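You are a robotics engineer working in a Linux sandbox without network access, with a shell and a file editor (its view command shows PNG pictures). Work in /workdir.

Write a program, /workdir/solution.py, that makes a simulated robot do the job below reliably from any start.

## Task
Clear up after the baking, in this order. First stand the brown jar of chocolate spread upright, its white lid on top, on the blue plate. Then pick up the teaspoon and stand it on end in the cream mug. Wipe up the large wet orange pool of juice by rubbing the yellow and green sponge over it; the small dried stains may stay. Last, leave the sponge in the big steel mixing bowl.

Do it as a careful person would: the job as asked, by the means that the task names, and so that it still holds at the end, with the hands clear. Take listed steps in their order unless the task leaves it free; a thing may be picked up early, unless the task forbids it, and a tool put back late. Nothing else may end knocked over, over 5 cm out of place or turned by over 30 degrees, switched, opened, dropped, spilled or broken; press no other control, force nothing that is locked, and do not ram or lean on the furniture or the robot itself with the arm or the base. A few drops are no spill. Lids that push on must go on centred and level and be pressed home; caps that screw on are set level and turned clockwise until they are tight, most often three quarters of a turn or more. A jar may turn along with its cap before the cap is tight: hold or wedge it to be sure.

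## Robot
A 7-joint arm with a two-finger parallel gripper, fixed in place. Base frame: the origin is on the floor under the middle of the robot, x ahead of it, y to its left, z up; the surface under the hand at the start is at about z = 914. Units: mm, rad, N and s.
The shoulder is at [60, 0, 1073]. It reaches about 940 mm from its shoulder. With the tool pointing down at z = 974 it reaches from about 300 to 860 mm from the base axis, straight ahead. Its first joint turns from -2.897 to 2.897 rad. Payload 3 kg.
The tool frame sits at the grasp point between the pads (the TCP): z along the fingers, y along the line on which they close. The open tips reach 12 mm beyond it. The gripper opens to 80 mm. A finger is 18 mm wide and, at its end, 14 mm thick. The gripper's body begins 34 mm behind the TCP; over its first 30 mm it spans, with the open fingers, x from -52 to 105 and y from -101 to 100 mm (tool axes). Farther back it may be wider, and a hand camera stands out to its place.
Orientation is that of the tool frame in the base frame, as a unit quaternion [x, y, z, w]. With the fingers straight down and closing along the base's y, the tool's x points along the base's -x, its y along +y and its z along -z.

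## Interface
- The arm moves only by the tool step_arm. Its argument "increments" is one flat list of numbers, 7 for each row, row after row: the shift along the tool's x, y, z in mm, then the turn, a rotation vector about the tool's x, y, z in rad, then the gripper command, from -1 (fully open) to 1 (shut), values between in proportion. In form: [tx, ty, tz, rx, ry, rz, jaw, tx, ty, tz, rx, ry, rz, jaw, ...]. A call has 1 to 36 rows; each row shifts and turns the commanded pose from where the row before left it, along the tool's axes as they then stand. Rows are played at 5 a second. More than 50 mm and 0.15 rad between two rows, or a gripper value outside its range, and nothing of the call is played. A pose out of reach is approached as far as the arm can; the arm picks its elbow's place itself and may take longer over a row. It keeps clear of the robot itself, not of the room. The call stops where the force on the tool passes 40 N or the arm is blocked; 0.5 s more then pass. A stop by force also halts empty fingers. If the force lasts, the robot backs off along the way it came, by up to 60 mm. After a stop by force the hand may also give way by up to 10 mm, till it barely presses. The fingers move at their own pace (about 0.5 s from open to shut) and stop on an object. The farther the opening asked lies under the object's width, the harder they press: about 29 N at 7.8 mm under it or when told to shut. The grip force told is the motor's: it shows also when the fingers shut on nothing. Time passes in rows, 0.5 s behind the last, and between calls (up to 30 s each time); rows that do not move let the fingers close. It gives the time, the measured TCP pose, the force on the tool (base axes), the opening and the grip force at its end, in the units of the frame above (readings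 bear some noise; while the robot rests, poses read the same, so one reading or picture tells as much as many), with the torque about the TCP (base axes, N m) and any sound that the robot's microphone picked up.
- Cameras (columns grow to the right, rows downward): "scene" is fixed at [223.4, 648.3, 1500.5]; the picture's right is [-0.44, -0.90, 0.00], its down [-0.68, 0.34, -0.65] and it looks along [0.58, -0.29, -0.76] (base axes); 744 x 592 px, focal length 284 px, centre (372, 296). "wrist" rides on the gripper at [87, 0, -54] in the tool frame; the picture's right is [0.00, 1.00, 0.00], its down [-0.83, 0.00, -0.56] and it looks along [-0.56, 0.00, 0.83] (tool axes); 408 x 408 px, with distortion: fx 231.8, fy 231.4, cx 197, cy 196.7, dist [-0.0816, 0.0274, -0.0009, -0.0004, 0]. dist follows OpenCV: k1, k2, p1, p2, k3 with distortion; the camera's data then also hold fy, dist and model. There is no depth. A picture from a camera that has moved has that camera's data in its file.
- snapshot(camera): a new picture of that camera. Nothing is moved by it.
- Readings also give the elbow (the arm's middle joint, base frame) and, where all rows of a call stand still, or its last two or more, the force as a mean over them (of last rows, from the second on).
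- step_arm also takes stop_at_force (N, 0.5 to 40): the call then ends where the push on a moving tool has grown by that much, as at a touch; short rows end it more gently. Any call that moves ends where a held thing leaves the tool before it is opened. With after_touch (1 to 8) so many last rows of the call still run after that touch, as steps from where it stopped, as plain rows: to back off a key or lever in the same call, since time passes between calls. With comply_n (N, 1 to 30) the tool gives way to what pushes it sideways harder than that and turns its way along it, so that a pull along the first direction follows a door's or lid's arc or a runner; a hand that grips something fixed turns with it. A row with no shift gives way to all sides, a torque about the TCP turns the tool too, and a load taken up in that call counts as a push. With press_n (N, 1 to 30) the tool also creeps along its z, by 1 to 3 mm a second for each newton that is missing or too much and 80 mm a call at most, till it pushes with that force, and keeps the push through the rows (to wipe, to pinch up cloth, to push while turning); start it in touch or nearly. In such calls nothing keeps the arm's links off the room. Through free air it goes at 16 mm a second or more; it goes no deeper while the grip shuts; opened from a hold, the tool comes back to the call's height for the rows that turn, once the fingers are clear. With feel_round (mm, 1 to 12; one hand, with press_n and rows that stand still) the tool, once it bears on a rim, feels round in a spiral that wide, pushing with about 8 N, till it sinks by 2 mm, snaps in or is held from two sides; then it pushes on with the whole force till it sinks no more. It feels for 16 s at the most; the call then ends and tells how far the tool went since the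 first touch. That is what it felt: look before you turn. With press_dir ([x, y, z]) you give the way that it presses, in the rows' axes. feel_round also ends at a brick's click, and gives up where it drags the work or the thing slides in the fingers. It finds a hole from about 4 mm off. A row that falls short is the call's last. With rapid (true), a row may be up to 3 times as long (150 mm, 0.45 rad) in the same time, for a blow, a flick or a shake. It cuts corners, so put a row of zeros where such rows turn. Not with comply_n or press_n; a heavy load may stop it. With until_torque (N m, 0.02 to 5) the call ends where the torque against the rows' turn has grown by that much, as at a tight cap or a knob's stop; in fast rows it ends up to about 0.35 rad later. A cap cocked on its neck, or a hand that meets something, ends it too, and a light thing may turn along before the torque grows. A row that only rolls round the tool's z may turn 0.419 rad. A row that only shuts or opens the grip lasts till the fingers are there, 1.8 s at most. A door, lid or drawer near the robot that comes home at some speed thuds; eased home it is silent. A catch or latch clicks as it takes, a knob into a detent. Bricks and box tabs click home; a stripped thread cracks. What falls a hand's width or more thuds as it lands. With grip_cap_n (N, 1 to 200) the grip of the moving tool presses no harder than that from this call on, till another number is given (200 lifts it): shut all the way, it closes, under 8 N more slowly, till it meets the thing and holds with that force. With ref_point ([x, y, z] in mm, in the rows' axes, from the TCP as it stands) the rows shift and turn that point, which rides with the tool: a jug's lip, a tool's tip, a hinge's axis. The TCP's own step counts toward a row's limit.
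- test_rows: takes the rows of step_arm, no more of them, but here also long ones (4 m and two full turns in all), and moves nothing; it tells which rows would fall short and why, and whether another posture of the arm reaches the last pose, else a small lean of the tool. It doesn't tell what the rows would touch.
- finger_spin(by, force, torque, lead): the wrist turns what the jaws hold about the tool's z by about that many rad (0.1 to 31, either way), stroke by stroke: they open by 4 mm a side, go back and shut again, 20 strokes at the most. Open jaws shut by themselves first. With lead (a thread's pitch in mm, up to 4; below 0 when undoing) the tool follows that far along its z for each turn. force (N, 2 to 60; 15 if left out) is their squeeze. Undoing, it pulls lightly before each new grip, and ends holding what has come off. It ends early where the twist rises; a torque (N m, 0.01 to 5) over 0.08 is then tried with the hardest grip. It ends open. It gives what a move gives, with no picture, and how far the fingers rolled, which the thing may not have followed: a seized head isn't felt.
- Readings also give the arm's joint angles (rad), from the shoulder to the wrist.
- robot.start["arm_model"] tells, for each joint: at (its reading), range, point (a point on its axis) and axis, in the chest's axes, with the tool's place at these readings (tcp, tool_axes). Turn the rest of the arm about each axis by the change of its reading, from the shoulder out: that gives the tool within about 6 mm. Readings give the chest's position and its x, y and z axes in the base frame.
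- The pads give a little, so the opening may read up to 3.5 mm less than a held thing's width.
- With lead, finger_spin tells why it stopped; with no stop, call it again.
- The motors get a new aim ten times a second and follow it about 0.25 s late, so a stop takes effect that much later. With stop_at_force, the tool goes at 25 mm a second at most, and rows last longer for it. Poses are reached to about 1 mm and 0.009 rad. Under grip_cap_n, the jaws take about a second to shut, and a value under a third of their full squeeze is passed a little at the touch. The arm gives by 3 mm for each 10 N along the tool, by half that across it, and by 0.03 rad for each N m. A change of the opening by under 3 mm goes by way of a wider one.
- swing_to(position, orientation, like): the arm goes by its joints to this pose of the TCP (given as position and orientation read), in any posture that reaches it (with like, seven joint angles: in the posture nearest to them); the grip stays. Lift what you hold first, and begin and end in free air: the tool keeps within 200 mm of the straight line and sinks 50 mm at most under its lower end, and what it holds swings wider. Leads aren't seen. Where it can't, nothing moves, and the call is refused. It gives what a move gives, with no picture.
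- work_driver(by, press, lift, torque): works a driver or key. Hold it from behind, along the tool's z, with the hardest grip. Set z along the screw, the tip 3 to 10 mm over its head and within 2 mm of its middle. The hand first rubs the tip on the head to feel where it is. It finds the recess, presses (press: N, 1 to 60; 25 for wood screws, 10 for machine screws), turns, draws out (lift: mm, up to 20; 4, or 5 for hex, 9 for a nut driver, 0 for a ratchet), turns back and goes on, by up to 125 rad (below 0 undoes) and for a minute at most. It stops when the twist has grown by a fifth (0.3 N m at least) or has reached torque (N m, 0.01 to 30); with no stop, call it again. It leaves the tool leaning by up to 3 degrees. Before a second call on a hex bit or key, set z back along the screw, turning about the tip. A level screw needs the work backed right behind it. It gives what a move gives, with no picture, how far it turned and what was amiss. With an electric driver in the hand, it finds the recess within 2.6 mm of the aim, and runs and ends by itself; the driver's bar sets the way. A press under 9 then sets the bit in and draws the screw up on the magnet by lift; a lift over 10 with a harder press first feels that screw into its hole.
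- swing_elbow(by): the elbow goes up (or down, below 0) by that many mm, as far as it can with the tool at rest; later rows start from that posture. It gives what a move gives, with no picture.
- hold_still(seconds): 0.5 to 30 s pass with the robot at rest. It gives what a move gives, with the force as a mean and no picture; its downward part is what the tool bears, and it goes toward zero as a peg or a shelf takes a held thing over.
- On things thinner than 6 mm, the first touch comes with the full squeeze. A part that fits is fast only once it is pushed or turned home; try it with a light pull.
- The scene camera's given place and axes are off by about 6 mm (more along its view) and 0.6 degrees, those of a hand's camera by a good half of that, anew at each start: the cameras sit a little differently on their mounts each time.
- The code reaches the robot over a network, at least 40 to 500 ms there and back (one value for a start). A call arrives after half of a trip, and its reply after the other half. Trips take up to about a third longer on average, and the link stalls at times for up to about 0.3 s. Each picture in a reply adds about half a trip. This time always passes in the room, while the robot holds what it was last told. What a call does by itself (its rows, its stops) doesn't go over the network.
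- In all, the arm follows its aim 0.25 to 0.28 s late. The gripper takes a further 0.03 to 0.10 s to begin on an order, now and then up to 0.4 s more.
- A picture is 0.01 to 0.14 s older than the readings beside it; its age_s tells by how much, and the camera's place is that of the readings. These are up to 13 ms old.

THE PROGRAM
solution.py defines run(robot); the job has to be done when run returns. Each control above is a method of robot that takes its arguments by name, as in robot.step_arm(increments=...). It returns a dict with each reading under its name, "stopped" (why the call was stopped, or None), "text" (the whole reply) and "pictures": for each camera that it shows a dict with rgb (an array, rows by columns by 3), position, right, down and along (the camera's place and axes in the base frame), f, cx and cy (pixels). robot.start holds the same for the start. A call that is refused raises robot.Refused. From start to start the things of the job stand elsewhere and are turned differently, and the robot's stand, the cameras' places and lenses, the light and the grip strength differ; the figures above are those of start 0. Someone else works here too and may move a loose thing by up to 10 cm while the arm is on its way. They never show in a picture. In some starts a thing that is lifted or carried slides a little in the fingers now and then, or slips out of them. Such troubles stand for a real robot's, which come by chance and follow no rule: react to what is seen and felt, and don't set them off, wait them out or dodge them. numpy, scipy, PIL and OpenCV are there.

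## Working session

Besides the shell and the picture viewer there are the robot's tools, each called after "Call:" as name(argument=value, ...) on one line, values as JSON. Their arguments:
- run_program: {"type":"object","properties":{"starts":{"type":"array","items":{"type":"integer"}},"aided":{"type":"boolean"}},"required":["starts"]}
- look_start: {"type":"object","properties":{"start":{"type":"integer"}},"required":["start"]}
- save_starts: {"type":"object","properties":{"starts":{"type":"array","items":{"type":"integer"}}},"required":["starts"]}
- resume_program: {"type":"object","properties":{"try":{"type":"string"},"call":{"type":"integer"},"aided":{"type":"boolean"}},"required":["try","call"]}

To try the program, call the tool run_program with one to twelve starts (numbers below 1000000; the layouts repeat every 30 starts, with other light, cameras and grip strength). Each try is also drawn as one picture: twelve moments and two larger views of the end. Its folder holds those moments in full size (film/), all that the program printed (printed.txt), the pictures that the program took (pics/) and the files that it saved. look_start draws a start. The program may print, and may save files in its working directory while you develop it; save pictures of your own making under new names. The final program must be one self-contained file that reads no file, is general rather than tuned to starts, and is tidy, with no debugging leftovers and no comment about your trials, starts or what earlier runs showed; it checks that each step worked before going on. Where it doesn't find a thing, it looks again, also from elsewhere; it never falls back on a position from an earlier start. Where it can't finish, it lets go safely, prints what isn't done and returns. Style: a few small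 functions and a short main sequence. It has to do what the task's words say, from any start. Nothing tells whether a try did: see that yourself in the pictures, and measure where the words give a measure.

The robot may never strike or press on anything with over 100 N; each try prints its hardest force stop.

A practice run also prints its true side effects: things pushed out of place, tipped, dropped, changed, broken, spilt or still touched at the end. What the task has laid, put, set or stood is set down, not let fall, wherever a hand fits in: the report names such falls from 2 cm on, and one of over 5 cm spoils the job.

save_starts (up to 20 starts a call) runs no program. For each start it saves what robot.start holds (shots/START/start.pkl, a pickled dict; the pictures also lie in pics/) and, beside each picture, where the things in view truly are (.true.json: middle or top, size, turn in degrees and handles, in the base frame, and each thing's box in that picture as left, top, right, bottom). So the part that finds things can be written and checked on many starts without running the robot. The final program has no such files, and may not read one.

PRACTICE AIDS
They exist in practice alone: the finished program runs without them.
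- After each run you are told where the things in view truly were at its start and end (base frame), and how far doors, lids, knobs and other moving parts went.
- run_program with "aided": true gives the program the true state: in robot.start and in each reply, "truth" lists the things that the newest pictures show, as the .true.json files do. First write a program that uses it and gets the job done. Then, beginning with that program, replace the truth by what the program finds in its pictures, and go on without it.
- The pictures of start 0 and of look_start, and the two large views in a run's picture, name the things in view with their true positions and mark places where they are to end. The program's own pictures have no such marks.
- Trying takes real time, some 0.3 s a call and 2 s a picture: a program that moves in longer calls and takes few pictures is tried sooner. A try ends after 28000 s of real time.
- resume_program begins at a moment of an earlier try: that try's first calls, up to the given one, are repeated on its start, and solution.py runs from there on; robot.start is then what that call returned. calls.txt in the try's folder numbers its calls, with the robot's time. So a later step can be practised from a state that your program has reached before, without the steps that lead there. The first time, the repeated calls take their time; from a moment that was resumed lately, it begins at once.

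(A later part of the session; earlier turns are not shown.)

```bash
cd /workdir && cat dev/p1_arm.py dev/build.sh
```

```text
"""Clear up after the baking: jar onto the plate, spoon into the mug, wipe the juice, sponge into the bowl.

Lengths are in mm and angles in rad, in the base frame. A pose of the hand is (x, y, z, yaw, lean):
yaw is the heading of the hand's camera side, and lean swings the fingers from straight down to that side.
"""
from collections import namedtuple
from contextlib import suppress
from itertools import cycle, product

import cv2
import numpy as np
from scipy import ndimage
from scipy.optimize import least_squares
from scipy.spatial import cKDTree
from scipy.spatial.transform import Rotation

COUNTER = 914.0
SHOULDER = np.array([60.0, 0.0, 1073.0])
UP = np.array([0.0, 0.0, 1.0])
TRAVEL_Z, SWING_Z = COUNTER + 240, COUNTER + 285
CUPBOARD_Z, CUPBOARD_RANGE = COUNTER + 415, 680.0    # wall cupboards hang over the back of the counter

LID_RADIUS, LID_HEIGHT, JAR_HEIGHT, JAR_GRIP = 35.8, 19.0, 113.0, 11.0    # it is gripped so far below its top
PLATE_RADIUS, PLATE_RIM, PLATE_FLOOR = 99.0, COUNTER + 19, COUNTER + 6
BOWL_RADIUS, BOWL_RIM, BOWL_FLOOR = 129.0, COUNTER + 124, COUNTER + 4
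MUG_RADIUS, MUG_RIM, MUG_FLOOR = 39.0, COUNTER + 95, COUNTER + 7
SPOON_LENGTH, SPOON_OPENING = 140.0, 36.0
SPONGE_HEIGHT = 32.0
ENOUGH_ROOM = 12.0


class Trouble(Exception):
    """A step did not go as planned."""


# ---------------------------------------------------------------- moving

def heading(angle):
    return np.array([np.cos(angle), np.sin(angle), 0.0])


def bearing(point):
    return np.arctan2(point[1] - SHOULDER[1], point[0] - SHOULDER[0])


def apart(a, b):
    return np.hypot(a[0] - b[0], a[1] - b[1])


def alike(a, b):
    return apart(a, b) < 6 and np.abs(a - b)[3:].max() < 0.1


def axes(pose):
    return Rotation.from_euler("ZYX", [pose[3], -pose[4], np.pi]).as_matrix()


def pose_at(point, z, yaw=None, lean=0.0):
    """A pose over the point, its yaw wound into the wrist's range; by default the camera looks outward."""
    inward = bearing(point) + np.pi
    twist = 0.0 if yaw is None else (yaw - inward + 2.35) % (2 * np.pi) - 2.35
    return np.array([point[0], point[1], z, inward + twist, lean])


def shifted(pose, shift):
    return pose + np.r_[shift, 0.0, 0.0]


def ducked(pose, floor=COUNTER):
    """The pose, lowered to keep the top of the wrist under the cupboards, but not below the floor."""
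    crown = pose[:3] - 290 * axes(pose)[:, 2] + 45 * abs(np.sin(pose[4])) * UP
    ceiling = CUPBOARD_Z + 2 * max(0.0, CUPBOARD_RANGE - np.hypot(*crown[:2]))
    return shifted(pose, np.clip(ceiling - crown[2], floor - pose[2], 0.0) * UP)


def line(start, end, step=40.0, turn=0.13):
    count = max(np.linalg.norm((end - start)[:3]) / step, np.linalg.norm((end - start)[3:]) / turn)
    return list(np.linspace(start, end, max(1, int(np.ceil(count - 1e-6))) + 1)[1:])


def arc(start, end, step=40.0):
    """Poses from start to end on a way that bends round the shoulder."""
    path = line(start, end, step * 0.8)
    angles = np.linspace(bearing(start), bearing(end), len(path) + 1)[1:]
    ranges = np.linspace(apart(start, SHOULDER), apart(end, SHOULDER), len(path) + 1)[1:]
    return [np.r_[(SHOULDER + r * heading(a))[:2], pose[2:]] for pose, a, r in zip(path, angles, ranges)]


def twist_of(pose):
    return pose[3] - bearing(pose) - np.pi


def hub(pose, twist):
    """A pose in the free air, between this one and the base, at which the arm can change its posture."""
    outward = np.clip(bearing(pose), -1.6, 1.6)
    return np.r_[(SHOULDER + 510 * heading(outward))[:2], SWING_Z, outward + np.pi + twist, 0.0]


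def way_in(pose):
    """Poses that lead up from the pose and in to the free air in front of the cupboards.

    The hand straightens on the way; only fingers that point outward keep some of their lean.
    """
    top = np.r_[pose[:2], max(pose[2], TRAVEL_Z), pose[3:]]
    inner = shifted(top, min(0.0, 540 - apart(pose, SHOULDER)) * heading(bearing(pose)))
    inner[4] = np.clip(pose[4], -0.45, 0.45) if pose[4] * np.cos(twist_of(pose)) < 0 else 0.0
    return [ducked(step, pose[2]) for step in line(pose, top) + line(top, inner)]


class Arm:
    """The arm and its gripper; keeps track of the commanded pose."""

    def __init__(self, robot):
        self.robot, self.state, self.jaw = robot, robot.start, -1.0
        self.take_measured_pose()

    def measured(self):
        return np.array(self.state["position"]), Rotation.from_quat(self.state["orientation"]).as_matrix()

    def take_measured_pose(self):
        self.position, self.frame = self.measured()
        yaw, lean = np.arctan2(self.frame[0, 1], -self.frame[1, 1]), np.arctan2(self.frame[2, 0], -self.frame[2, 2])
        self.pose = pose_at(self.position, self.position[2], yaw, lean)

    def arrive(self, state, pose):
        """Take in the reply to a move; False if the arm was stopped or fell short."""
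        self.state = state
        position, frame = self.measured()
        miss, turn = position - pose[:3], Rotation.from_matrix(axes(pose).T @ frame).as_rotvec()
        if state["stopped"] or np.linalg.norm(miss) > 4 or np.linalg.norm(turn) > 0.03:
            self.take_measured_pose()
        else:
            self.pose, self.position = pose, pose[:3] + 0.6 * miss
            self.frame = axes(pose) @ Rotation.from_rotvec(0.3 * turn).as_matrix()
        return not state["stopped"] and "short by" not in state["text"]

    def rows(self, path):
        rows, position, frame = [], self.position, self.frame
        for pose in path:
            turn = Rotation.from_matrix(frame.T @ axes(pose)).as_rotvec()
            rows += [*frame.T @ (pose[:3] - position), *turn, self.jaw]
            position, frame = pose[:3], axes(pose)
        return [float(value) for value in rows]

    def follow(self, path, **options):
        """Play the poses; False if the arm was stopped or fell short."""
        path = [pose for a, b in zip([self.pose] + path, path) for pose in line(a, b, 46.0, 0.135)]
        for first in range(0, len(path), 36):
            part = path[first:first + 36]
            if not self.arrive(self.robot.step_arm(increments=self.rows(part), **options), part[-1]):
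                return False
        return True

    def move(self, *poses, step=40.0):
        if not self.follow([pose for a, b in zip((self.pose,) + poses, poses) for pose in line(a, b, step)]):
            raise Trouble(f"the arm stopped on its way ({self.state['stopped'] or 'out of reach'})")

    def swing(self, pose):
        """Go to a pose in the free air by the joints, ending with the elbow up."""
        like = [float(bearing(pose)), -0.2, 0.0, 1.9, 0.0, 1.35, float(-twist_of(pose))]
        state = self.robot.swing_to(position=pose[:3].tolist(), like=like,
                                    orientation=Rotation.from_matrix(axes(pose)).as_quat().tolist())
        if not self.arrive(state, pose):
            raise Trouble(f"the arm stopped in a swing ({state['stopped']})")

    def travel(self, pose):
        """Go to the pose by way of the free air; a wide turn of the wrist is made there, and a low elbow raised."""
        if abs(twist_of(pose) - twist_of(self.pose)) > 0.9 or abs(self.state["joint angles"][2]) > 0.7:
            self.move(*way_in(self.pose), hub(self.pose, twist_of(self.pose)))
            self.swing(hub(self.pose, twist_of(pose)))
        if min(self.pose[2], pose[2]) >= TRAVEL_Z:
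            self.move(*arc(self.pose, pose))
        else:
            leave, come = way_in(self.pose), way_in(pose)[::-1]
            self.move(*leave, *arc(leave[-1], come[0]), *come[1:], pose)

    def feel(self, pose, force, step=5.0):
        """Go slowly to the pose; True if something was touched on the way."""
        return not self.follow(line(self.pose, pose, step), stop_at_force=force)

    def touch_down(self, pose):
        """Go down till the fingertips touch the counter, which they are expected to at the pose; True if they do."""
        return not self.feel(shifted(pose, 4 * UP), 3) and self.feel(shifted(pose, -5 * UP), 3, 1.5)

    def grip(self, opening, **options):
        """Set the fingers' opening (0 shuts them) and return what it then reads."""
        self.jaw = 1 - min(opening, 80) / 40.0
        if not self.follow([self.pose] * 3, **options):
            self.follow([self.pose] * 3)
        return self.state["width"]

    def release(self, opening):
        """Open the fingers without scraping their tips over the counter."""
        if self.pose[2] < COUNTER + 20:
            self.move(shifted(self.pose, 2 * UP))
        self.grip(opening)

    def holds(self):
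        return self.state["grasp_force"] > 3 and self.state["width"] > 0.6
#!/bin/sh
# build.sh [dev] : solution.py from the parts; with "dev" the logging harness is appended
cd /workdir/dev
cat p1_arm.py p2_see.py p3_plan.py p4_job.py > ../solution.py
[ "$1" = dev ] && cat harness.py >> ../solution.py
cd .. && python3 -c "import solution" && wc -l solution.py
```

```bash
cd /workdir && cat dev/p2_see.py
```

```text
# ---------------------------------------------------------------- seeing

Top = namedtuple("Top", "light red yellow glare step")


class View:
    """A picture with its camera.

    light, red and yellow are log colours, taken relative to the counter's; glare marks what is washed out.
    """

    def __init__(self, picture, mount=np.zeros(6), in_front=()):
        self.picture = picture
        self.set_mount(mount)
        free = np.ones(picture["rgb"].shape[:2], np.uint8)
        for corners in in_front:
            cv2.fillConvexPoly(free, cv2.convexHull(self.project(corners).astype(np.int32)), 0)
        self.free = np.pad(cv2.erode(free, np.ones((9, 9)))[1:-1, 1:-1], 1)
        rgb = blur(picture["rgb"].astype(np.float32), 0.6)
        r, g, b = np.log(rgb + 8).transpose(2, 0, 1)
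        light, tints = (r + g + b) / 3, np.stack([r - g, g - b])
        self.glare = ramp(rgb.mean(axis=2), 240, 253)
        grey = (self.free > 0) & (np.abs(tints).max(axis=0) < 0.22)
        self.light = light - np.percentile(light[grey], 75)
        grey &= self.glare < 0.3
        white = np.median(tints[:, grey & (light >= np.median(light[grey]))], axis=1)
        self.red, self.yellow = tints - white[:, None, None] * (1 - self.glare)

    def set_mount(self, mount):
        """Correct the camera's given place by a shift and a turn, both in its own axes."""
        frame = np.column_stack([self.picture[axis] for axis in ("right", "down", "along")])
        self.position = self.picture["position"] + frame @ mount[:3]
        self.frame = frame @ Rotation.from_rotvec(mount[3:]).as_matrix()

    def project(self, points):
        lens, local = self.picture, (points - self.position) @ self.frame
        k1, k2, p1, p2, _ = lens.get("dist", np.zeros(5))
        x, y = (np.clip(local[..., axis] / np.maximum(local[..., 2], 1e-3), -3, 3) for axis in (0, 1))
        r2 = np.minimum(x * x + y * y, 2.0)
        swell = 1 + k1 * r2 + k2 * r2 * r2
        column = x * swell + 2 * p1 * x * y + p2 * (r2 + 2 * x * x)
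        row = y * swell + 2 * p2 * x * y + p1 * (r2 + 2 * y * y)
        return np.stack([lens["cx"] + lens["f"] * column, lens["cy"] + lens.get("fy", lens["f"]) * row], axis=-1)


def read(image, pixels):
    return cv2.remap(image.astype(np.float32), pixels.astype(np.float32), None, cv2.INTER_LINEAR,
                     borderMode=cv2.BORDER_REPLICATE)


def blur(image, sigma):
    return cv2.GaussianBlur(image, (0, 0), sigma)


def ramp(values, low, high):
    return np.clip((values - low) / (high - low), 0, 1)


def grain(image):
    """The image's edges as complex numbers whose angle is twice the edge's direction."""
    return (cv2.Sobel(image, -1, 1, 0) + 1j * cv2.Sobel(image, -1, 0, 1)) ** 2 / 64


def blue(top):
    return ramp(-top.yellow, 0.15, 0.3) * ramp(-top.red, 0.03, 0.12)


def green(top):
    return ramp(-top.red, 0.2, 0.35) * ramp(top.yellow, 0.1, 0.2) * ramp(-top.light, 0.3, 0.5)


def orange(top):
    return ramp(top.red + top.yellow + 0.45 * np.minimum(top.light, 0), 0.05, 0.15) * ramp(top.red, 0.02, 0.07)


def cream(top):
    tint = blur(top.yellow - top.red + 0.05 * np.clip(top.light, -0.6, 0), 1.0)
    return ramp(tint, 0.015, 0.05) * ramp(-np.abs(top.red - 0.05), -0.1, -0.07) * ramp(-top.yellow, -0.4, -0.3)


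def bright(top):
    return ramp(top.light, -0.45, -0.05)


def bare(top):
    return ramp(-np.abs(top.light), -0.4, -0.25) * ramp(-np.hypot(top.red, top.yellow), -0.12, -0.07)


def steel(top):
    return ramp(-top.light, 0.0, 0.3) * ramp(-np.hypot(top.red, top.yellow), -0.4, -0.25)


def shiny(top):
    level = np.clip(160 + 100 * top.light, 0, 255).astype(np.uint8)
    contrast = cv2.absdiff(level, cv2.medianBlur(level, 2 * int(30 / top.step) + 1)).astype(np.float32)
    return ramp(contrast, 5, 25) * ramp(top.red, -0.15, -0.08) * ramp(-top.yellow, -0.4, -0.25)


def ring(radius):
    return np.array([radius * heading(a) for a in np.arange(48) * np.pi / 24])


def mirrored(half):
    return np.r_[half, np.array(half)[::-1] * [1, -1, 1]]


def placed(points, place):
    """The points of a model, turned and shifted to a place (x, y, yaw)."""
    return Rotation.from_rotvec(place[2] * UP).apply(points) + [place[0], place[1], 0.0]


SPOON_BOWL = np.array([[47 + 23.5 * np.cos(a), 14.5 * np.sin(a), 3 - 2.5 * np.cos(a)]
                       for a in np.linspace(2.9, -2.9, 36)])
SPOON_SIDE = np.array([[x, 0, -depth] for x, depth in (
    (-6, -1.7), (0, -1.7), (6, -1.6), (11, -1.3), (15, -0.7), (19, 0.6), (23, 2.8), (27, 5), (31, 6.5), (36, 7.7),
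    (42, 8.8), (48, 9.7), (54, 10.5), (60, 11.1), (65, 11.6), (68, 12), (70, 12.9), (68.5, 14.2), (67, 15.3),
    (65, 16.4), (62, 17.6), (58, 18.6), (53, 19), (47, 18.4), (41, 17.2), (36, 15.7), (32, 14), (29, 12.3),
    (26.5, 10.4), (24.5, 8.3), (23, 6.2), (21, 4.2), (18.5, 2.6), (15, 1.4), (11, 0.9), (6, 0.6), (0, 0.5))])
SPOON_HANDLE = np.array([[-70, 2, -5], [-67, 4.2, -5], [-40, 3.9, -2], [-10, 3.1, 3], [21, 2.3, 6]])

# A thing is found by its outline at height z, its colour (down to a depth) and a margin of other colours round it.
# It looks the same again after a turn by its period, and it counts as seen from its least score on.
Thing = namedtuple("Thing", "name outline z colour margin period least depth", defaults=(0,))
JAR = Thing("jar", ring(LID_RADIUS), BOWL_FLOOR + JAR_HEIGHT, bright, 40, 0, 0.55)
BOWL = Thing("bowl", ring(BOWL_RADIUS), BOWL_RIM, steel, 20, 0, 0.28)
PLATE = Thing("plate", ring(PLATE_RADIUS), PLATE_RIM, blue, 20, 0, 0.4)
MUG = Thing("mug", ring(MUG_RADIUS - 3), MUG_RIM, cream, 20, 0, 0.33, depth=92)
SPOON = Thing("spoon", mirrored([*SPOON_HANDLE, *SPOON_BOWL[:18]]), COUNTER + 8, shiny, 14, 2 * np.pi, 0.46)
SPONGE = Thing("sponge", mirrored([[45, 30, 0], [-45, 30, 0]]), COUNTER + SPONGE_HEIGHT, green, 12, np.pi, 0.55)
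POOL = Thing("pool", ring(45), COUNTER, orange, 45, 0, 0.42)


def patch(centre, half, z, step):
    ticks = np.arange(-half, half + step / 2, step)
    x, y = np.meshgrid(centre[0] + ticks, centre[1] + ticks)
    return np.stack([x, y, np.full_like(x, z)], axis=-1)


def from_above(views, colour, grid):
    """The colour and the edges that the views agree on over a level grid."""
    weights, colours, edges = [], [], []
    for view in views:
        pixels, step = view.project(grid), grid[0, 1, 0] - grid[0, 0, 0]
        top = Top(*(read(image, pixels) for image in (view.light, view.red, view.yellow, view.glare)), step)
        edge = grain(top.light) + 2 * grain(top.yellow)
        weights.append(cv2.erode(read(view.free, pixels), np.ones((3, 3))))
        colours.append(colour(top))
        edges.append(edge / (np.abs(edge) + 0.03 ** 2))
    weights = weights / np.maximum(np.sum(weights, axis=0), 0.7 * len(views))
    return (weights * colours).sum(axis=0), (weights * edges).sum(axis=0)


def template(thing, yaw, step):
    """Kernels that answer to the thing's colour and to its edges."""
    half = int((np.linalg.norm(thing.outline, axis=1).max() + thing.margin) / step) + 3
    mask = np.zeros((2 * half + 1,) * 2, np.uint8)
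    corners = placed(thing.outline, (0, 0, yaw))[:, :2] / step + half
    cv2.fillPoly(mask, [np.round(16 * corners).astype(np.int32)], 255, cv2.LINE_AA, 4)
    inside = blur(mask.astype(np.float32) / 255, 0.5)
    away = step * ndimage.distance_transform_edt(inside < 0.5)
    around = (away > 2) & (away < thing.margin)
    edge = grain(inside)
    return inside / inside.sum() - around / around.sum(), edge / np.abs(edge).sum()


def match(views, thing, centre, half, yaws, step, avoid=()):
    """The best place (x, y, yaw) for the thing within half of the centre, and its score from 0 to 1."""
    border = len(template(thing, 0, step)[0]) // 2
    grid = patch(centre, (half // step + border) * step, thing.z, step)
    colour, edges = from_above(views, thing.colour, grid)
    if thing.depth:
        below = from_above(views, lambda top: np.maximum(thing.colour(top), top.glare), grid - thing.depth * UP)[0]
        colour *= 0.3 + 0.7 * below
    allowed = np.pad(np.ones(np.array(colour.shape) - 2 * border, bool), border)
    spots = np.moveaxis(grid, -1, 0)
    allowed &= (np.abs(apart(spots, SHOULDER) - 600) < 360) & (np.abs(bearing(spots)) < 2.0)
    for spot in avoid:
        allowed &= apart(spots, spot) > 60
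    best = (np.r_[centre[:2], 0.0], 0.0)
    for yaw in yaws:
        by_colour, by_edge = template(thing, yaw, step)
        tint = cv2.filter2D(colour, -1, by_colour)
        shape = cv2.filter2D(edges.real, -1, by_edge.real) + cv2.filter2D(edges.imag, -1, by_edge.imag)
        scores = np.sqrt(tint.clip(0) * shape.clip(0)) * allowed
        if scores.max() > best[1]:
            best = (np.r_[grid.reshape(-1, 3)[scores.argmax(), :2], yaw], scores.max())
    return best


def locate(views, thing, centre, half, avoid=()):
    """Match the thing roughly, then finely."""
    step = 2.5 if thing.period else 4.0
    place, score = match(views, thing, centre, half, np.arange(0, thing.period + 0.01, 0.1), step, avoid)
    yaws = place[2] + np.linspace(-0.09, 0.09, 7) if thing.period else [0.0]
    place, fine_score = match(views, thing, place, 8, yaws, 1.5)
    return place, max(score, fine_score)


def lid_edges(view, lid, reach):
    """Points on the lid's outline, their normals in the picture and the edge pixels within reach of them."""
    circle = ring(LID_RADIUS)
    points = circle - LID_HEIGHT * UP * (circle @ (view.position - lid) > LID_RADIUS ** 2)[:, None]
    pixels = view.project(lid + points)
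    ahead = view.project(lid + points + np.cross(UP, circle) / 50) - pixels
    normals = ahead[:, ::-1] * [-1, 1] / np.linalg.norm(ahead, axis=1, keepdims=True)
    lines = pixels[:, None] + np.arange(-reach, reach + 0.1, 0.25)[:, None] * normals[:, None]
    whiteness = np.exp(view.light) + 2 * np.clip(view.yellow, -0.2, 0.08)
    drop = -ndimage.gaussian_filter1d(read(whiteness, lines), 4, order=1, mode="nearest")
    found = (drop.max(axis=1) > 0.006) & (read(view.free, lines).min(axis=1) > 0.99)
    return points[found], normals[found], lines[np.arange(len(lines)), drop.argmax(axis=1)][found]


def fit_lid(views, lid, mount, mount_doubt):
    """Fit the top of the lid and the camera's mount to the views; also gives the share of edges that agree."""
    def misses(values):
        for view in views:
            view.set_mount(values[3:])
        return np.concatenate([np.sum((view.project(values[:3] + points) - pixels) * normals, axis=1)
                               for view, (points, normals, pixels) in zip(views, edges)])
    values = guess = np.r_[lid, mount]
    doubt = np.r_[50, 50, 2, mount_doubt * np.array([3, 3, 5, 0.004, 0.004, 0.004])]
    for reach in (14, 7, 3):
        edges = [lid_edges(view, values[:3], reach) for view in views]
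        values = least_squares(lambda v: np.r_[misses(v), (v - guess) / doubt], values, x_scale=doubt,
                               loss="soft_l1", f_scale=reach / 6).x
    return values[:3], values[3:], np.sum(np.abs(misses(values)) < 1.5) / (48 * len(views))


def support(views, curves, spread):
    """How well the edges that the views share follow each curve (n by m by 3) in the last one, from -1 to 1."""
    pixels = views[-1].project(curves)
    ahead = np.gradient(pixels, axis=1) @ [1, 1j]
    edges = np.array([grain(view.light) + 2 * grain(view.yellow) + 2 * grain(view.red) for view in views])
    edges = np.mean(edges / (np.abs(edges) + 0.012 ** 2), axis=0)
    found = read(blur(edges.real, spread), pixels) + 1j * read(blur(edges.imag, spread), pixels)
    return -np.mean((found * np.conj(ahead) / (ahead + 1e-9)).real * read(views[-1].free, pixels), axis=1)


def fit_held_spoon(views, position, frame, tip, axis, side):
    """The held spoon's tip and axis in the tool's axes, given what they were, and the score of the fit.

    With side 0 the fingers hold the handle's edges; with 1 or -1 it has rolled over and lies flat between them.
    """
    grip = np.array([-2.0, 0.0, 10.0])
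    outline = (SPOON_SIDE if side else SPOON_BOWL) - [SPOON_LENGTH / 2, 0, 0]
    best = before = np.array([np.arctan2(axis[2], axis[0]), 0.0, (tip - grip) @ axis])
    for spans, counts, spread in (((0.8, 0.06, 28), (65, 7, 29), 1.5), ((0.06, 0.02, 4), (13, 9, 13), 0.6)):
        tries = best + np.array(list(product(*map(np.linspace, -np.array(spans), spans, counts))))
        turns = Rotation.from_euler("YZX", tries * [-1, 1, 0] + [0, 0, np.pi - side * np.pi / 2]).as_matrix()
        tips = grip + tries[:, 2:] * turns[:, :, 0]
        curves = np.einsum("nij,mj->nmi", turns, outline) + tips[:, None]
        scores = support(views, curves @ frame.T + position, spread)
        pick = np.argmax(scores - np.abs(tries - before) @ [0.1, 0.0, 0.003])
        best = tries[pick]
    return tips[pick] + [0, 12.0 * side, 0], turns[pick, :, 0], scores[pick]


def handle_score(views, mug):
    """How well the views show a thin handle that leans on the mug's rim and sticks out over it."""
    handles = []
    for angle, ahead, aside in product(np.arange(0, 2 * np.pi, 0.06), (-24, -12, 0, 12), (-14, 0, 14)):
        foot = np.r_[mug[:2], MUG_FLOOR] + ahead * heading(angle) + aside * heading(angle + np.pi / 2)
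        along = np.r_[mug[:2], MUG_RIM] + 32 * heading(angle) - foot
        handles.append(foot + np.linspace(85, 135, 20)[:, None] * along / np.linalg.norm(along))
    return np.mean([support([view], np.array(handles), 1.0) for view in views], axis=0).max()


def wet_spots(view, centre):
    """Points of the orange patch round the centre."""
    grid = patch(centre, 130, COUNTER, 2.0)
    labels = ndimage.label(from_above([view], orange, grid)[0] > 0.5)[0]
    middle = labels[50:81, 50:81]
    return grid[ndimage.binary_fill_holes(labels == np.bincount(middle[middle > 0], minlength=2)[1:].argmax() + 1)]


def free_spots(views, centre):
    """Points amid wide stretches of bare counter, the roomiest first."""
    grid = patch(centre, 440, COUNTER, 3.0)
    colour, edges = from_above(views, bare, grid)
    free = ndimage.median_filter((colour > 0.85) & (np.abs(edges) < 0.3), 5)
    width = 3 * ndimage.distance_transform_edt(np.pad(free, 1))[1:-1:8, 1:-1:8].ravel()
    spots = grid[::8, ::8].reshape(-1, 3)[np.argsort(-width)][:np.sum(width > 55)]
    return [spot for spot in spots if 330 < apart(spot, SHOULDER) < 680 and abs(bearing(spot)) < 1.75]


def agreement(views, pixels):
    """How alike the views' fine detail is at their pixels (views by levels by rows by columns), up to 1."""
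    details = [view.light - blur(view.light, 3) for view in views]
    scores = []
    for level in zip(*pixels):
        seen = np.array([read(view.free, spots) for view, spots in zip(views, level)])
        values = seen * [read(detail, spots) for detail, spots in zip(details, level)]
        own = (values ** 2).sum(axis=0)
        shared = (values.sum(axis=0) ** 2 - own) / np.maximum(seen.sum(axis=0) - 1, 2.5)
        scores.append(blur(shared, 1.8) / (blur(own, 1.8) + 4 * 0.012 ** 2))
    return np.array(scores)


def standing_points(views, centre):
    """Points on whatever stands on the counter: where the views agree at one height better than at any other."""
    grids = np.array([patch(centre, 440, z, 4.0) for z in np.arange(COUNTER, COUNTER + 300, 8)])
    pixels = [view.project(grids) for view in views]
    scores = agreement(views, pixels)
    likely, rivals = scores > 0.4, []
    for spots in pixels:
        cells, best = tuple(np.clip(spots[likely] / 3, 0, 199).astype(int).T), np.zeros((200, 200))
        np.maximum.at(best, cells, scores[likely])
        rivals.append(best[cells])
    lag = np.ones(scores.shape)
    lag[likely] = np.sort(rivals, axis=0)[-2] - scores[likely]
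    solid = (scores > 0.55) & (lag < 0.05)
    solid &= ndimage.uniform_filter(solid.astype(float), 3) > 0.2
    solid = ndimage.binary_dilation(solid, np.ones((1, 3, 3)), 3, lag < 0.15)
    tops = np.where(solid, grids[..., 2], 0).max(axis=0)
    under = (grids[..., 2] <= tops) & (tops > COUNTER + 20)
    under &= ~ndimage.binary_erosion(under, iterations=2)
    return grids[:, ::2, ::2][under[:, ::2, ::2]]
```

```bash
cd /workdir && cat dev/p3_plan.py
```

```text
# ---------------------------------------------------------------- planning

# way leads down to the grip and leaves the hand so much room; tip and axis are the spoon's, in the tool's axes.
Grip = namedtuple("Grip", "room way opening tip axis", defaults=(None, None))

SPONGE_BOX = np.array([[-45, -30, -10], [45, 30, 22]])    # about a tool that holds it by its middle


def hand_boxes(opening):
    """The hand as boxes (low corner, high corner) in the tool's axes."""
    gap = opening / 2
    return np.array([
        [[-10, gap, -8], [10, gap + 16, 12]], [[-10, -gap - 16, -8], [10, -gap, 12]],
        [[-11, gap, -34], [11, gap + 28, -8]], [[-11, -gap - 28, -34], [11, -gap, -8]],
        [[-22, -102, -60], [22, 102, -34]], [[-32, -104, -105], [32, 104, -60]],
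        [[-53, -30, -105], [-30, 30, -55]], [[72, -18, -88], [112, 18, -48]],
        [[30, -10, -125], [95, 10, -72]], [[-55, -55, -290], [55, 55, -105]]], float)


def corners_of(box):
    return np.array(list(product(*box.T)))


def box_gaps(pose, boxes, points):
    """The distance of each point from boxes that ride with the tool."""
    local = ((points - pose[:3]) @ axes(pose))[:, None]
    return np.linalg.norm(np.maximum(np.maximum(boxes[:, 0] - local, local - boxes[:, 1]), 0), axis=2).min(axis=1)


def sponge_gaps(sponge, points):
    """The distance of each point from the sponge, as it lies at a place (x, y, yaw)."""
    return box_gaps(pose_at(sponge, COUNTER + 22, sponge[2]), SPONGE_BOX[None], points)


def forearm(pose):
    """Roughly where the elbow and the wrist are, with the elbow up; None if the arm can't take the pose."""
    along = axes(pose)[:, 2]
    flange = pose[:3] - 207 * along
    across = heading(bearing(flange) + np.pi / 2)
    side = np.cross(across, along)
    wrist = flange + 88 * side / np.linalg.norm(side)
    span = np.linalg.norm(wrist - SHOULDER)
    if not 250 < span < 712:
        return None
    out = (wrist - SHOULDER) / span
    ahead = (span ** 2 + 327 ** 2 - 393 ** 2) / (2 * span)
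    elbow = SHOULDER + ahead * out + np.sqrt(327 ** 2 - ahead ** 2) * np.cross(out, across)
    bend = np.arctan2(np.cross(wrist - elbow, along) @ across, (wrist - elbow) @ along) - 0.21
    return (elbow, wrist) if bend > -0.48 else None


def room(poses, opening, points):
    """How much room the hand and the forearm have at these poses; below zero if one is out of reach."""
    least = 100.0
    for pose in poses:
        joints = forearm(pose)
        if joints is None:
            return -50.0
        elbow, wrist = joints
        bone = elbow - wrist
        share = np.clip((points - wrist) @ bone / (bone @ bone), 0, 1)
        beside = np.linalg.norm(points - wrist - share[:, None] * bone, axis=1).min() - 70
        near = points[np.linalg.norm(points - pose[:3] + 120 * axes(pose)[:, 2], axis=1) < 220]
        least = box_gaps(pose, hand_boxes(opening), near).min(initial=min(least, beside))
    return least


def wall(centre, radius, top, foot_radius=None):
    """Points on the side of a round thing that stands on the counter."""
    points = []
    for z in np.arange(top, COUNTER, -10.0):
        share = np.sqrt((z - COUNTER) / (top - COUNTER))
        r = radius if foot_radius is None else foot_radius + (radius - foot_radius) * share
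        points += [[*(centre[:2] + r * heading(a)[:2]), z] for a in np.arange(0, 2 * np.pi, 9 / r)]
    return np.array(points)


def way_down(pose, opening, points):
    """The roomiest way down to the pose, as (room, poses from the top)."""
    low = [shifted(pose, 25 * UP), pose]
    gap, ways = room(low, opening, points), []
    for drift in [np.zeros(3)] + [50 * heading(a) for a in np.arange(6) * np.pi / 3]:
        high = [shifted(pose, 110 * UP + drift), shifted(pose, 80 * UP + drift), shifted(pose, 50 * UP + drift / 2)]
        between = [(a + b) / 2 for a, b in zip(high, high[1:] + low)]
        ways.append((min(gap, room(high + between, opening, points)), high + low))
        if gap <= 0 or ways[-1][0] >= min(gap, ENOUGH_ROOM):
            break
    return max(ways, key=lambda way: way[0])


def spoon_grip(spoon, back, lean, points, flip=0.0, skew=0.0):
    """A grip this far behind the spoon's middle; with a skew the closing fingers turn the spoon into line."""
    point = np.r_[spoon[:2], COUNTER + 7] - back * heading(spoon[2])
    tips = 12 * np.cos(lean) + 9 * abs(np.sin(lean))
    pose = pose_at(point, COUNTER + tips + 1, spoon[2] + skew + flip, lean)
    axis = axes(pose).T @ heading(spoon[2] + skew)
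    tip = axes(pose).T @ (point - pose[:3]) + (SPOON_LENGTH / 2 + back) * axis
    opening = SPOON_OPENING + 30 * skew ** 2
    return Grip(*way_down(pose, opening, points), opening, tip, axis)


def spoon_stands(mug, tip, axis, points):
    """Ways to stand the held spoon in the mug, as (merit, poses from over the mug into it), the best first."""
    stands = []
    for turn, slope, rise in product((0, 0.3, -0.3, 0.6, -0.6), (0.0, 0.15, 0.3), (0, 10)):
        outward = bearing(mug) + turn
        pose = pose_at(mug, 0, outward + np.pi, slope - np.arctan2(axis[0], axis[2]))
        foot = np.r_[mug[:2], MUG_FLOOR + rise] - 40 * slope * heading(outward)
        pose[:3] = foot - axes(pose) @ tip
        over = shifted(pose, np.r_[mug[:2], MUG_RIM + 25] - foot)
        gap = room([pose, (pose + over) / 2, over], 30, points)
        stands.append((min(gap, ENOUGH_ROOM) - 0.5 * rise - 8 * slope - 3 * abs(turn), [over, pose]))
    return sorted(stands, key=lambda stand: -stand[0])


def best_first(rated):
    return [plan for _, plan in sorted(rated, key=lambda pair: -pair[0])]


def grips_to_stand(spoon, mug, points):
    """Slanted grips on the handle from which the spoon can be stood in the mug, the best first."""
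    rated = []
    for lean, back in product((0.7, 0.55, 0.4), (34.0, 42.0)):
        grip = spoon_grip(spoon, back, lean, points)
        if grip.room >= ENOUGH_ROOM:
            merit = spoon_stands(mug, grip.tip, grip.axis, points)[0][0] - wrist_strain(grip.way[-1])
            if merit > 2:
                rated.append((merit + 0.3 * min(grip.room, 30) - 5 * abs(lean - 0.55) - 0.15 * back, grip))
    return best_first(rated)


def grips_to_shift(spoon, mug, points):
    """Any grips that get the spoon out of a tight place, the best first; none turns it under the mug's handle."""
    rated = []
    for askew in (0.0, 0.35, 0.7, 1.0):
        for back, lean, flip, skew in product((28, 45, 15, 0, 56), (0, 0.3, -0.3), (0, np.pi), {askew, -askew}):
            grip = spoon_grip(spoon, back, lean, points, flip, skew)
            scoop = spoon - back * heading(spoon[2]) + (back + 50) * heading(spoon[2] + skew)
            crowding = max(0, 0.6 * (98 - apart(scoop, mug)), 20 - apart(points.T, scoop).min())
            strain = 10 * abs(lean) + 12 * askew + 0.2 * abs(back - 32) + wrist_strain(grip.way[-1]) + crowding
            if grip.room > 0 and back + 18 * askew < 64:
                rated.append((1.5 * min(grip.room, ENOUGH_ROOM + 3) - strain, grip))
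        if any(merit > 10 for merit, _ in rated):
            break
    return best_first(rated)


def wrist_strain(pose):
    """A cost that grows as the last joint nears its stops."""
    return 25 * max(0.0, abs(twist_of(pose) - 0.8) - 2.2) ** 2


def way_to_lay_spoon(grip, spots, mug, points):
    """A way down that lays the held spoon on one of the spots so that it can be gripped at a slant."""
    flip = 0.0 if grip.axis[0] > 0 else np.pi
    spots = [spot for spot in spots if apart(points.T, spot).min() > 80]
    for spot, twist in product(spots[:30], (0.8, 0.0, 1.6, -0.8, 2.4, -1.6)):
        spoon = np.r_[spot[:2], bearing(spot) + np.pi + twist]
        pose = pose_at(spot, 0, spoon[2] + flip, grip.way[-1][4])
        pose[:3] = spot + 7 * UP + SPOON_LENGTH / 2 * heading(spoon[2]) - axes(pose) @ grip.tip
        gap, way = way_down(pose, SPOON_OPENING, points)
        if gap > ENOUGH_ROOM and wrist_strain(pose) < 2 and grips_to_stand(spoon, mug, points):
            return way
    raise Trouble("there is no free place on the counter")


def sponge_grips(sponge, points):
    """Grips across the sponge, the best first."""
    rated = []
    for flip, along, opening in product((0, np.pi), (0, 12, -12), (80, 74)):
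        pose = pose_at(np.r_[sponge[:2], 0] + along * heading(sponge[2]), COUNTER + 22, sponge[2] + flip)
        grip = Grip(*way_down(pose, opening, points), opening)
        if grip.room > 0:
            rated.append((min(grip.room, 18) - 0.3 * abs(along) + 0.3 * opening - wrist_strain(pose), grip))
    return best_first(rated)


def sponge_shift(sponge, pool, points):
    """The shift, roughly towards the pool, that brings the sponge past the points to where it can be gripped."""
    def merit(shift):
        gap = min(sponge_gaps(sponge + share * shift, points).min() for share in np.linspace(0.2, 1, 5))
        grip_room = max((grip.room for grip in sponge_grips(sponge + shift, points)), default=0)
        return 2 * min(gap, 15) + min(grip_room, 25) - 0.04 * np.linalg.norm(shift)
    towards = np.arctan2(*(pool - sponge)[1::-1])
    shifts = [length * heading(towards + turn) for length in (45, 80, 120) for turn in np.linspace(-1.5, 1.5, 11)]
    return max(shifts, key=merit)


def roomiest_yaw(spots, z, points):
    """The yaw that leaves the hand most room while it passes over the spots at this height."""
    def merit(twist):
        yaw = bearing(spots.mean(axis=0)) + np.pi + twist
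        poses = [pose_at(spot, z + rise, yaw) for spot in spots for rise in (0, 35, 70)]
        return min(room(poses, 36, points), 30) - 2 * abs(twist - 0.5), yaw
    return max(map(merit, np.arange(-1.25, 3.1, 0.25)))[1]


def overlook(point, aside=0.0):
    """A pose from which the hand's camera looks down on the point."""
    outward, reaches = np.clip(bearing(point), -1.8, 1.8), (250, 400, 560, 830)
    reach = np.interp(apart(point, SHOULDER), reaches, (400, 400, 560, 660))
    lean = np.interp(apart(point, SHOULDER), reaches, (0.45, 0.0, 0.0, -0.4))
    spot = SHOULDER + reach * heading(outward) + aside * heading(outward + np.pi / 2)
    return ducked(pose_at(spot, COUNTER + 300, None, lean))


def jar_pose(point, z):
    """A pose whose fingers point outward, so that the arm reaches far with the jar upright."""
    return pose_at(point, z, bearing(point), 0.45)


def wiping_lanes(spots, crosswise):
    """The turning points of a zigzag over the spots."""
    centre = spots.mean(axis=0)
    angle = np.radians(cv2.minAreaRect(spots[:, :2].astype(np.float32))[2]) + crosswise * np.pi / 2
    along, across = heading(angle), heading(angle + np.pi / 2)
    ends, sides = (spots - centre) @ along, (spots - centre) @ across
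    lanes = np.linspace(0.75 * sides.min(), 0.75 * sides.max(), int(np.ptp(sides) / 40) + 2)
    return np.array([centre + lane * across + 0.9 * end * along
                     for k, lane in enumerate(lanes) for end in (ends.min(), ends.max())[::(-1) ** k]])
```

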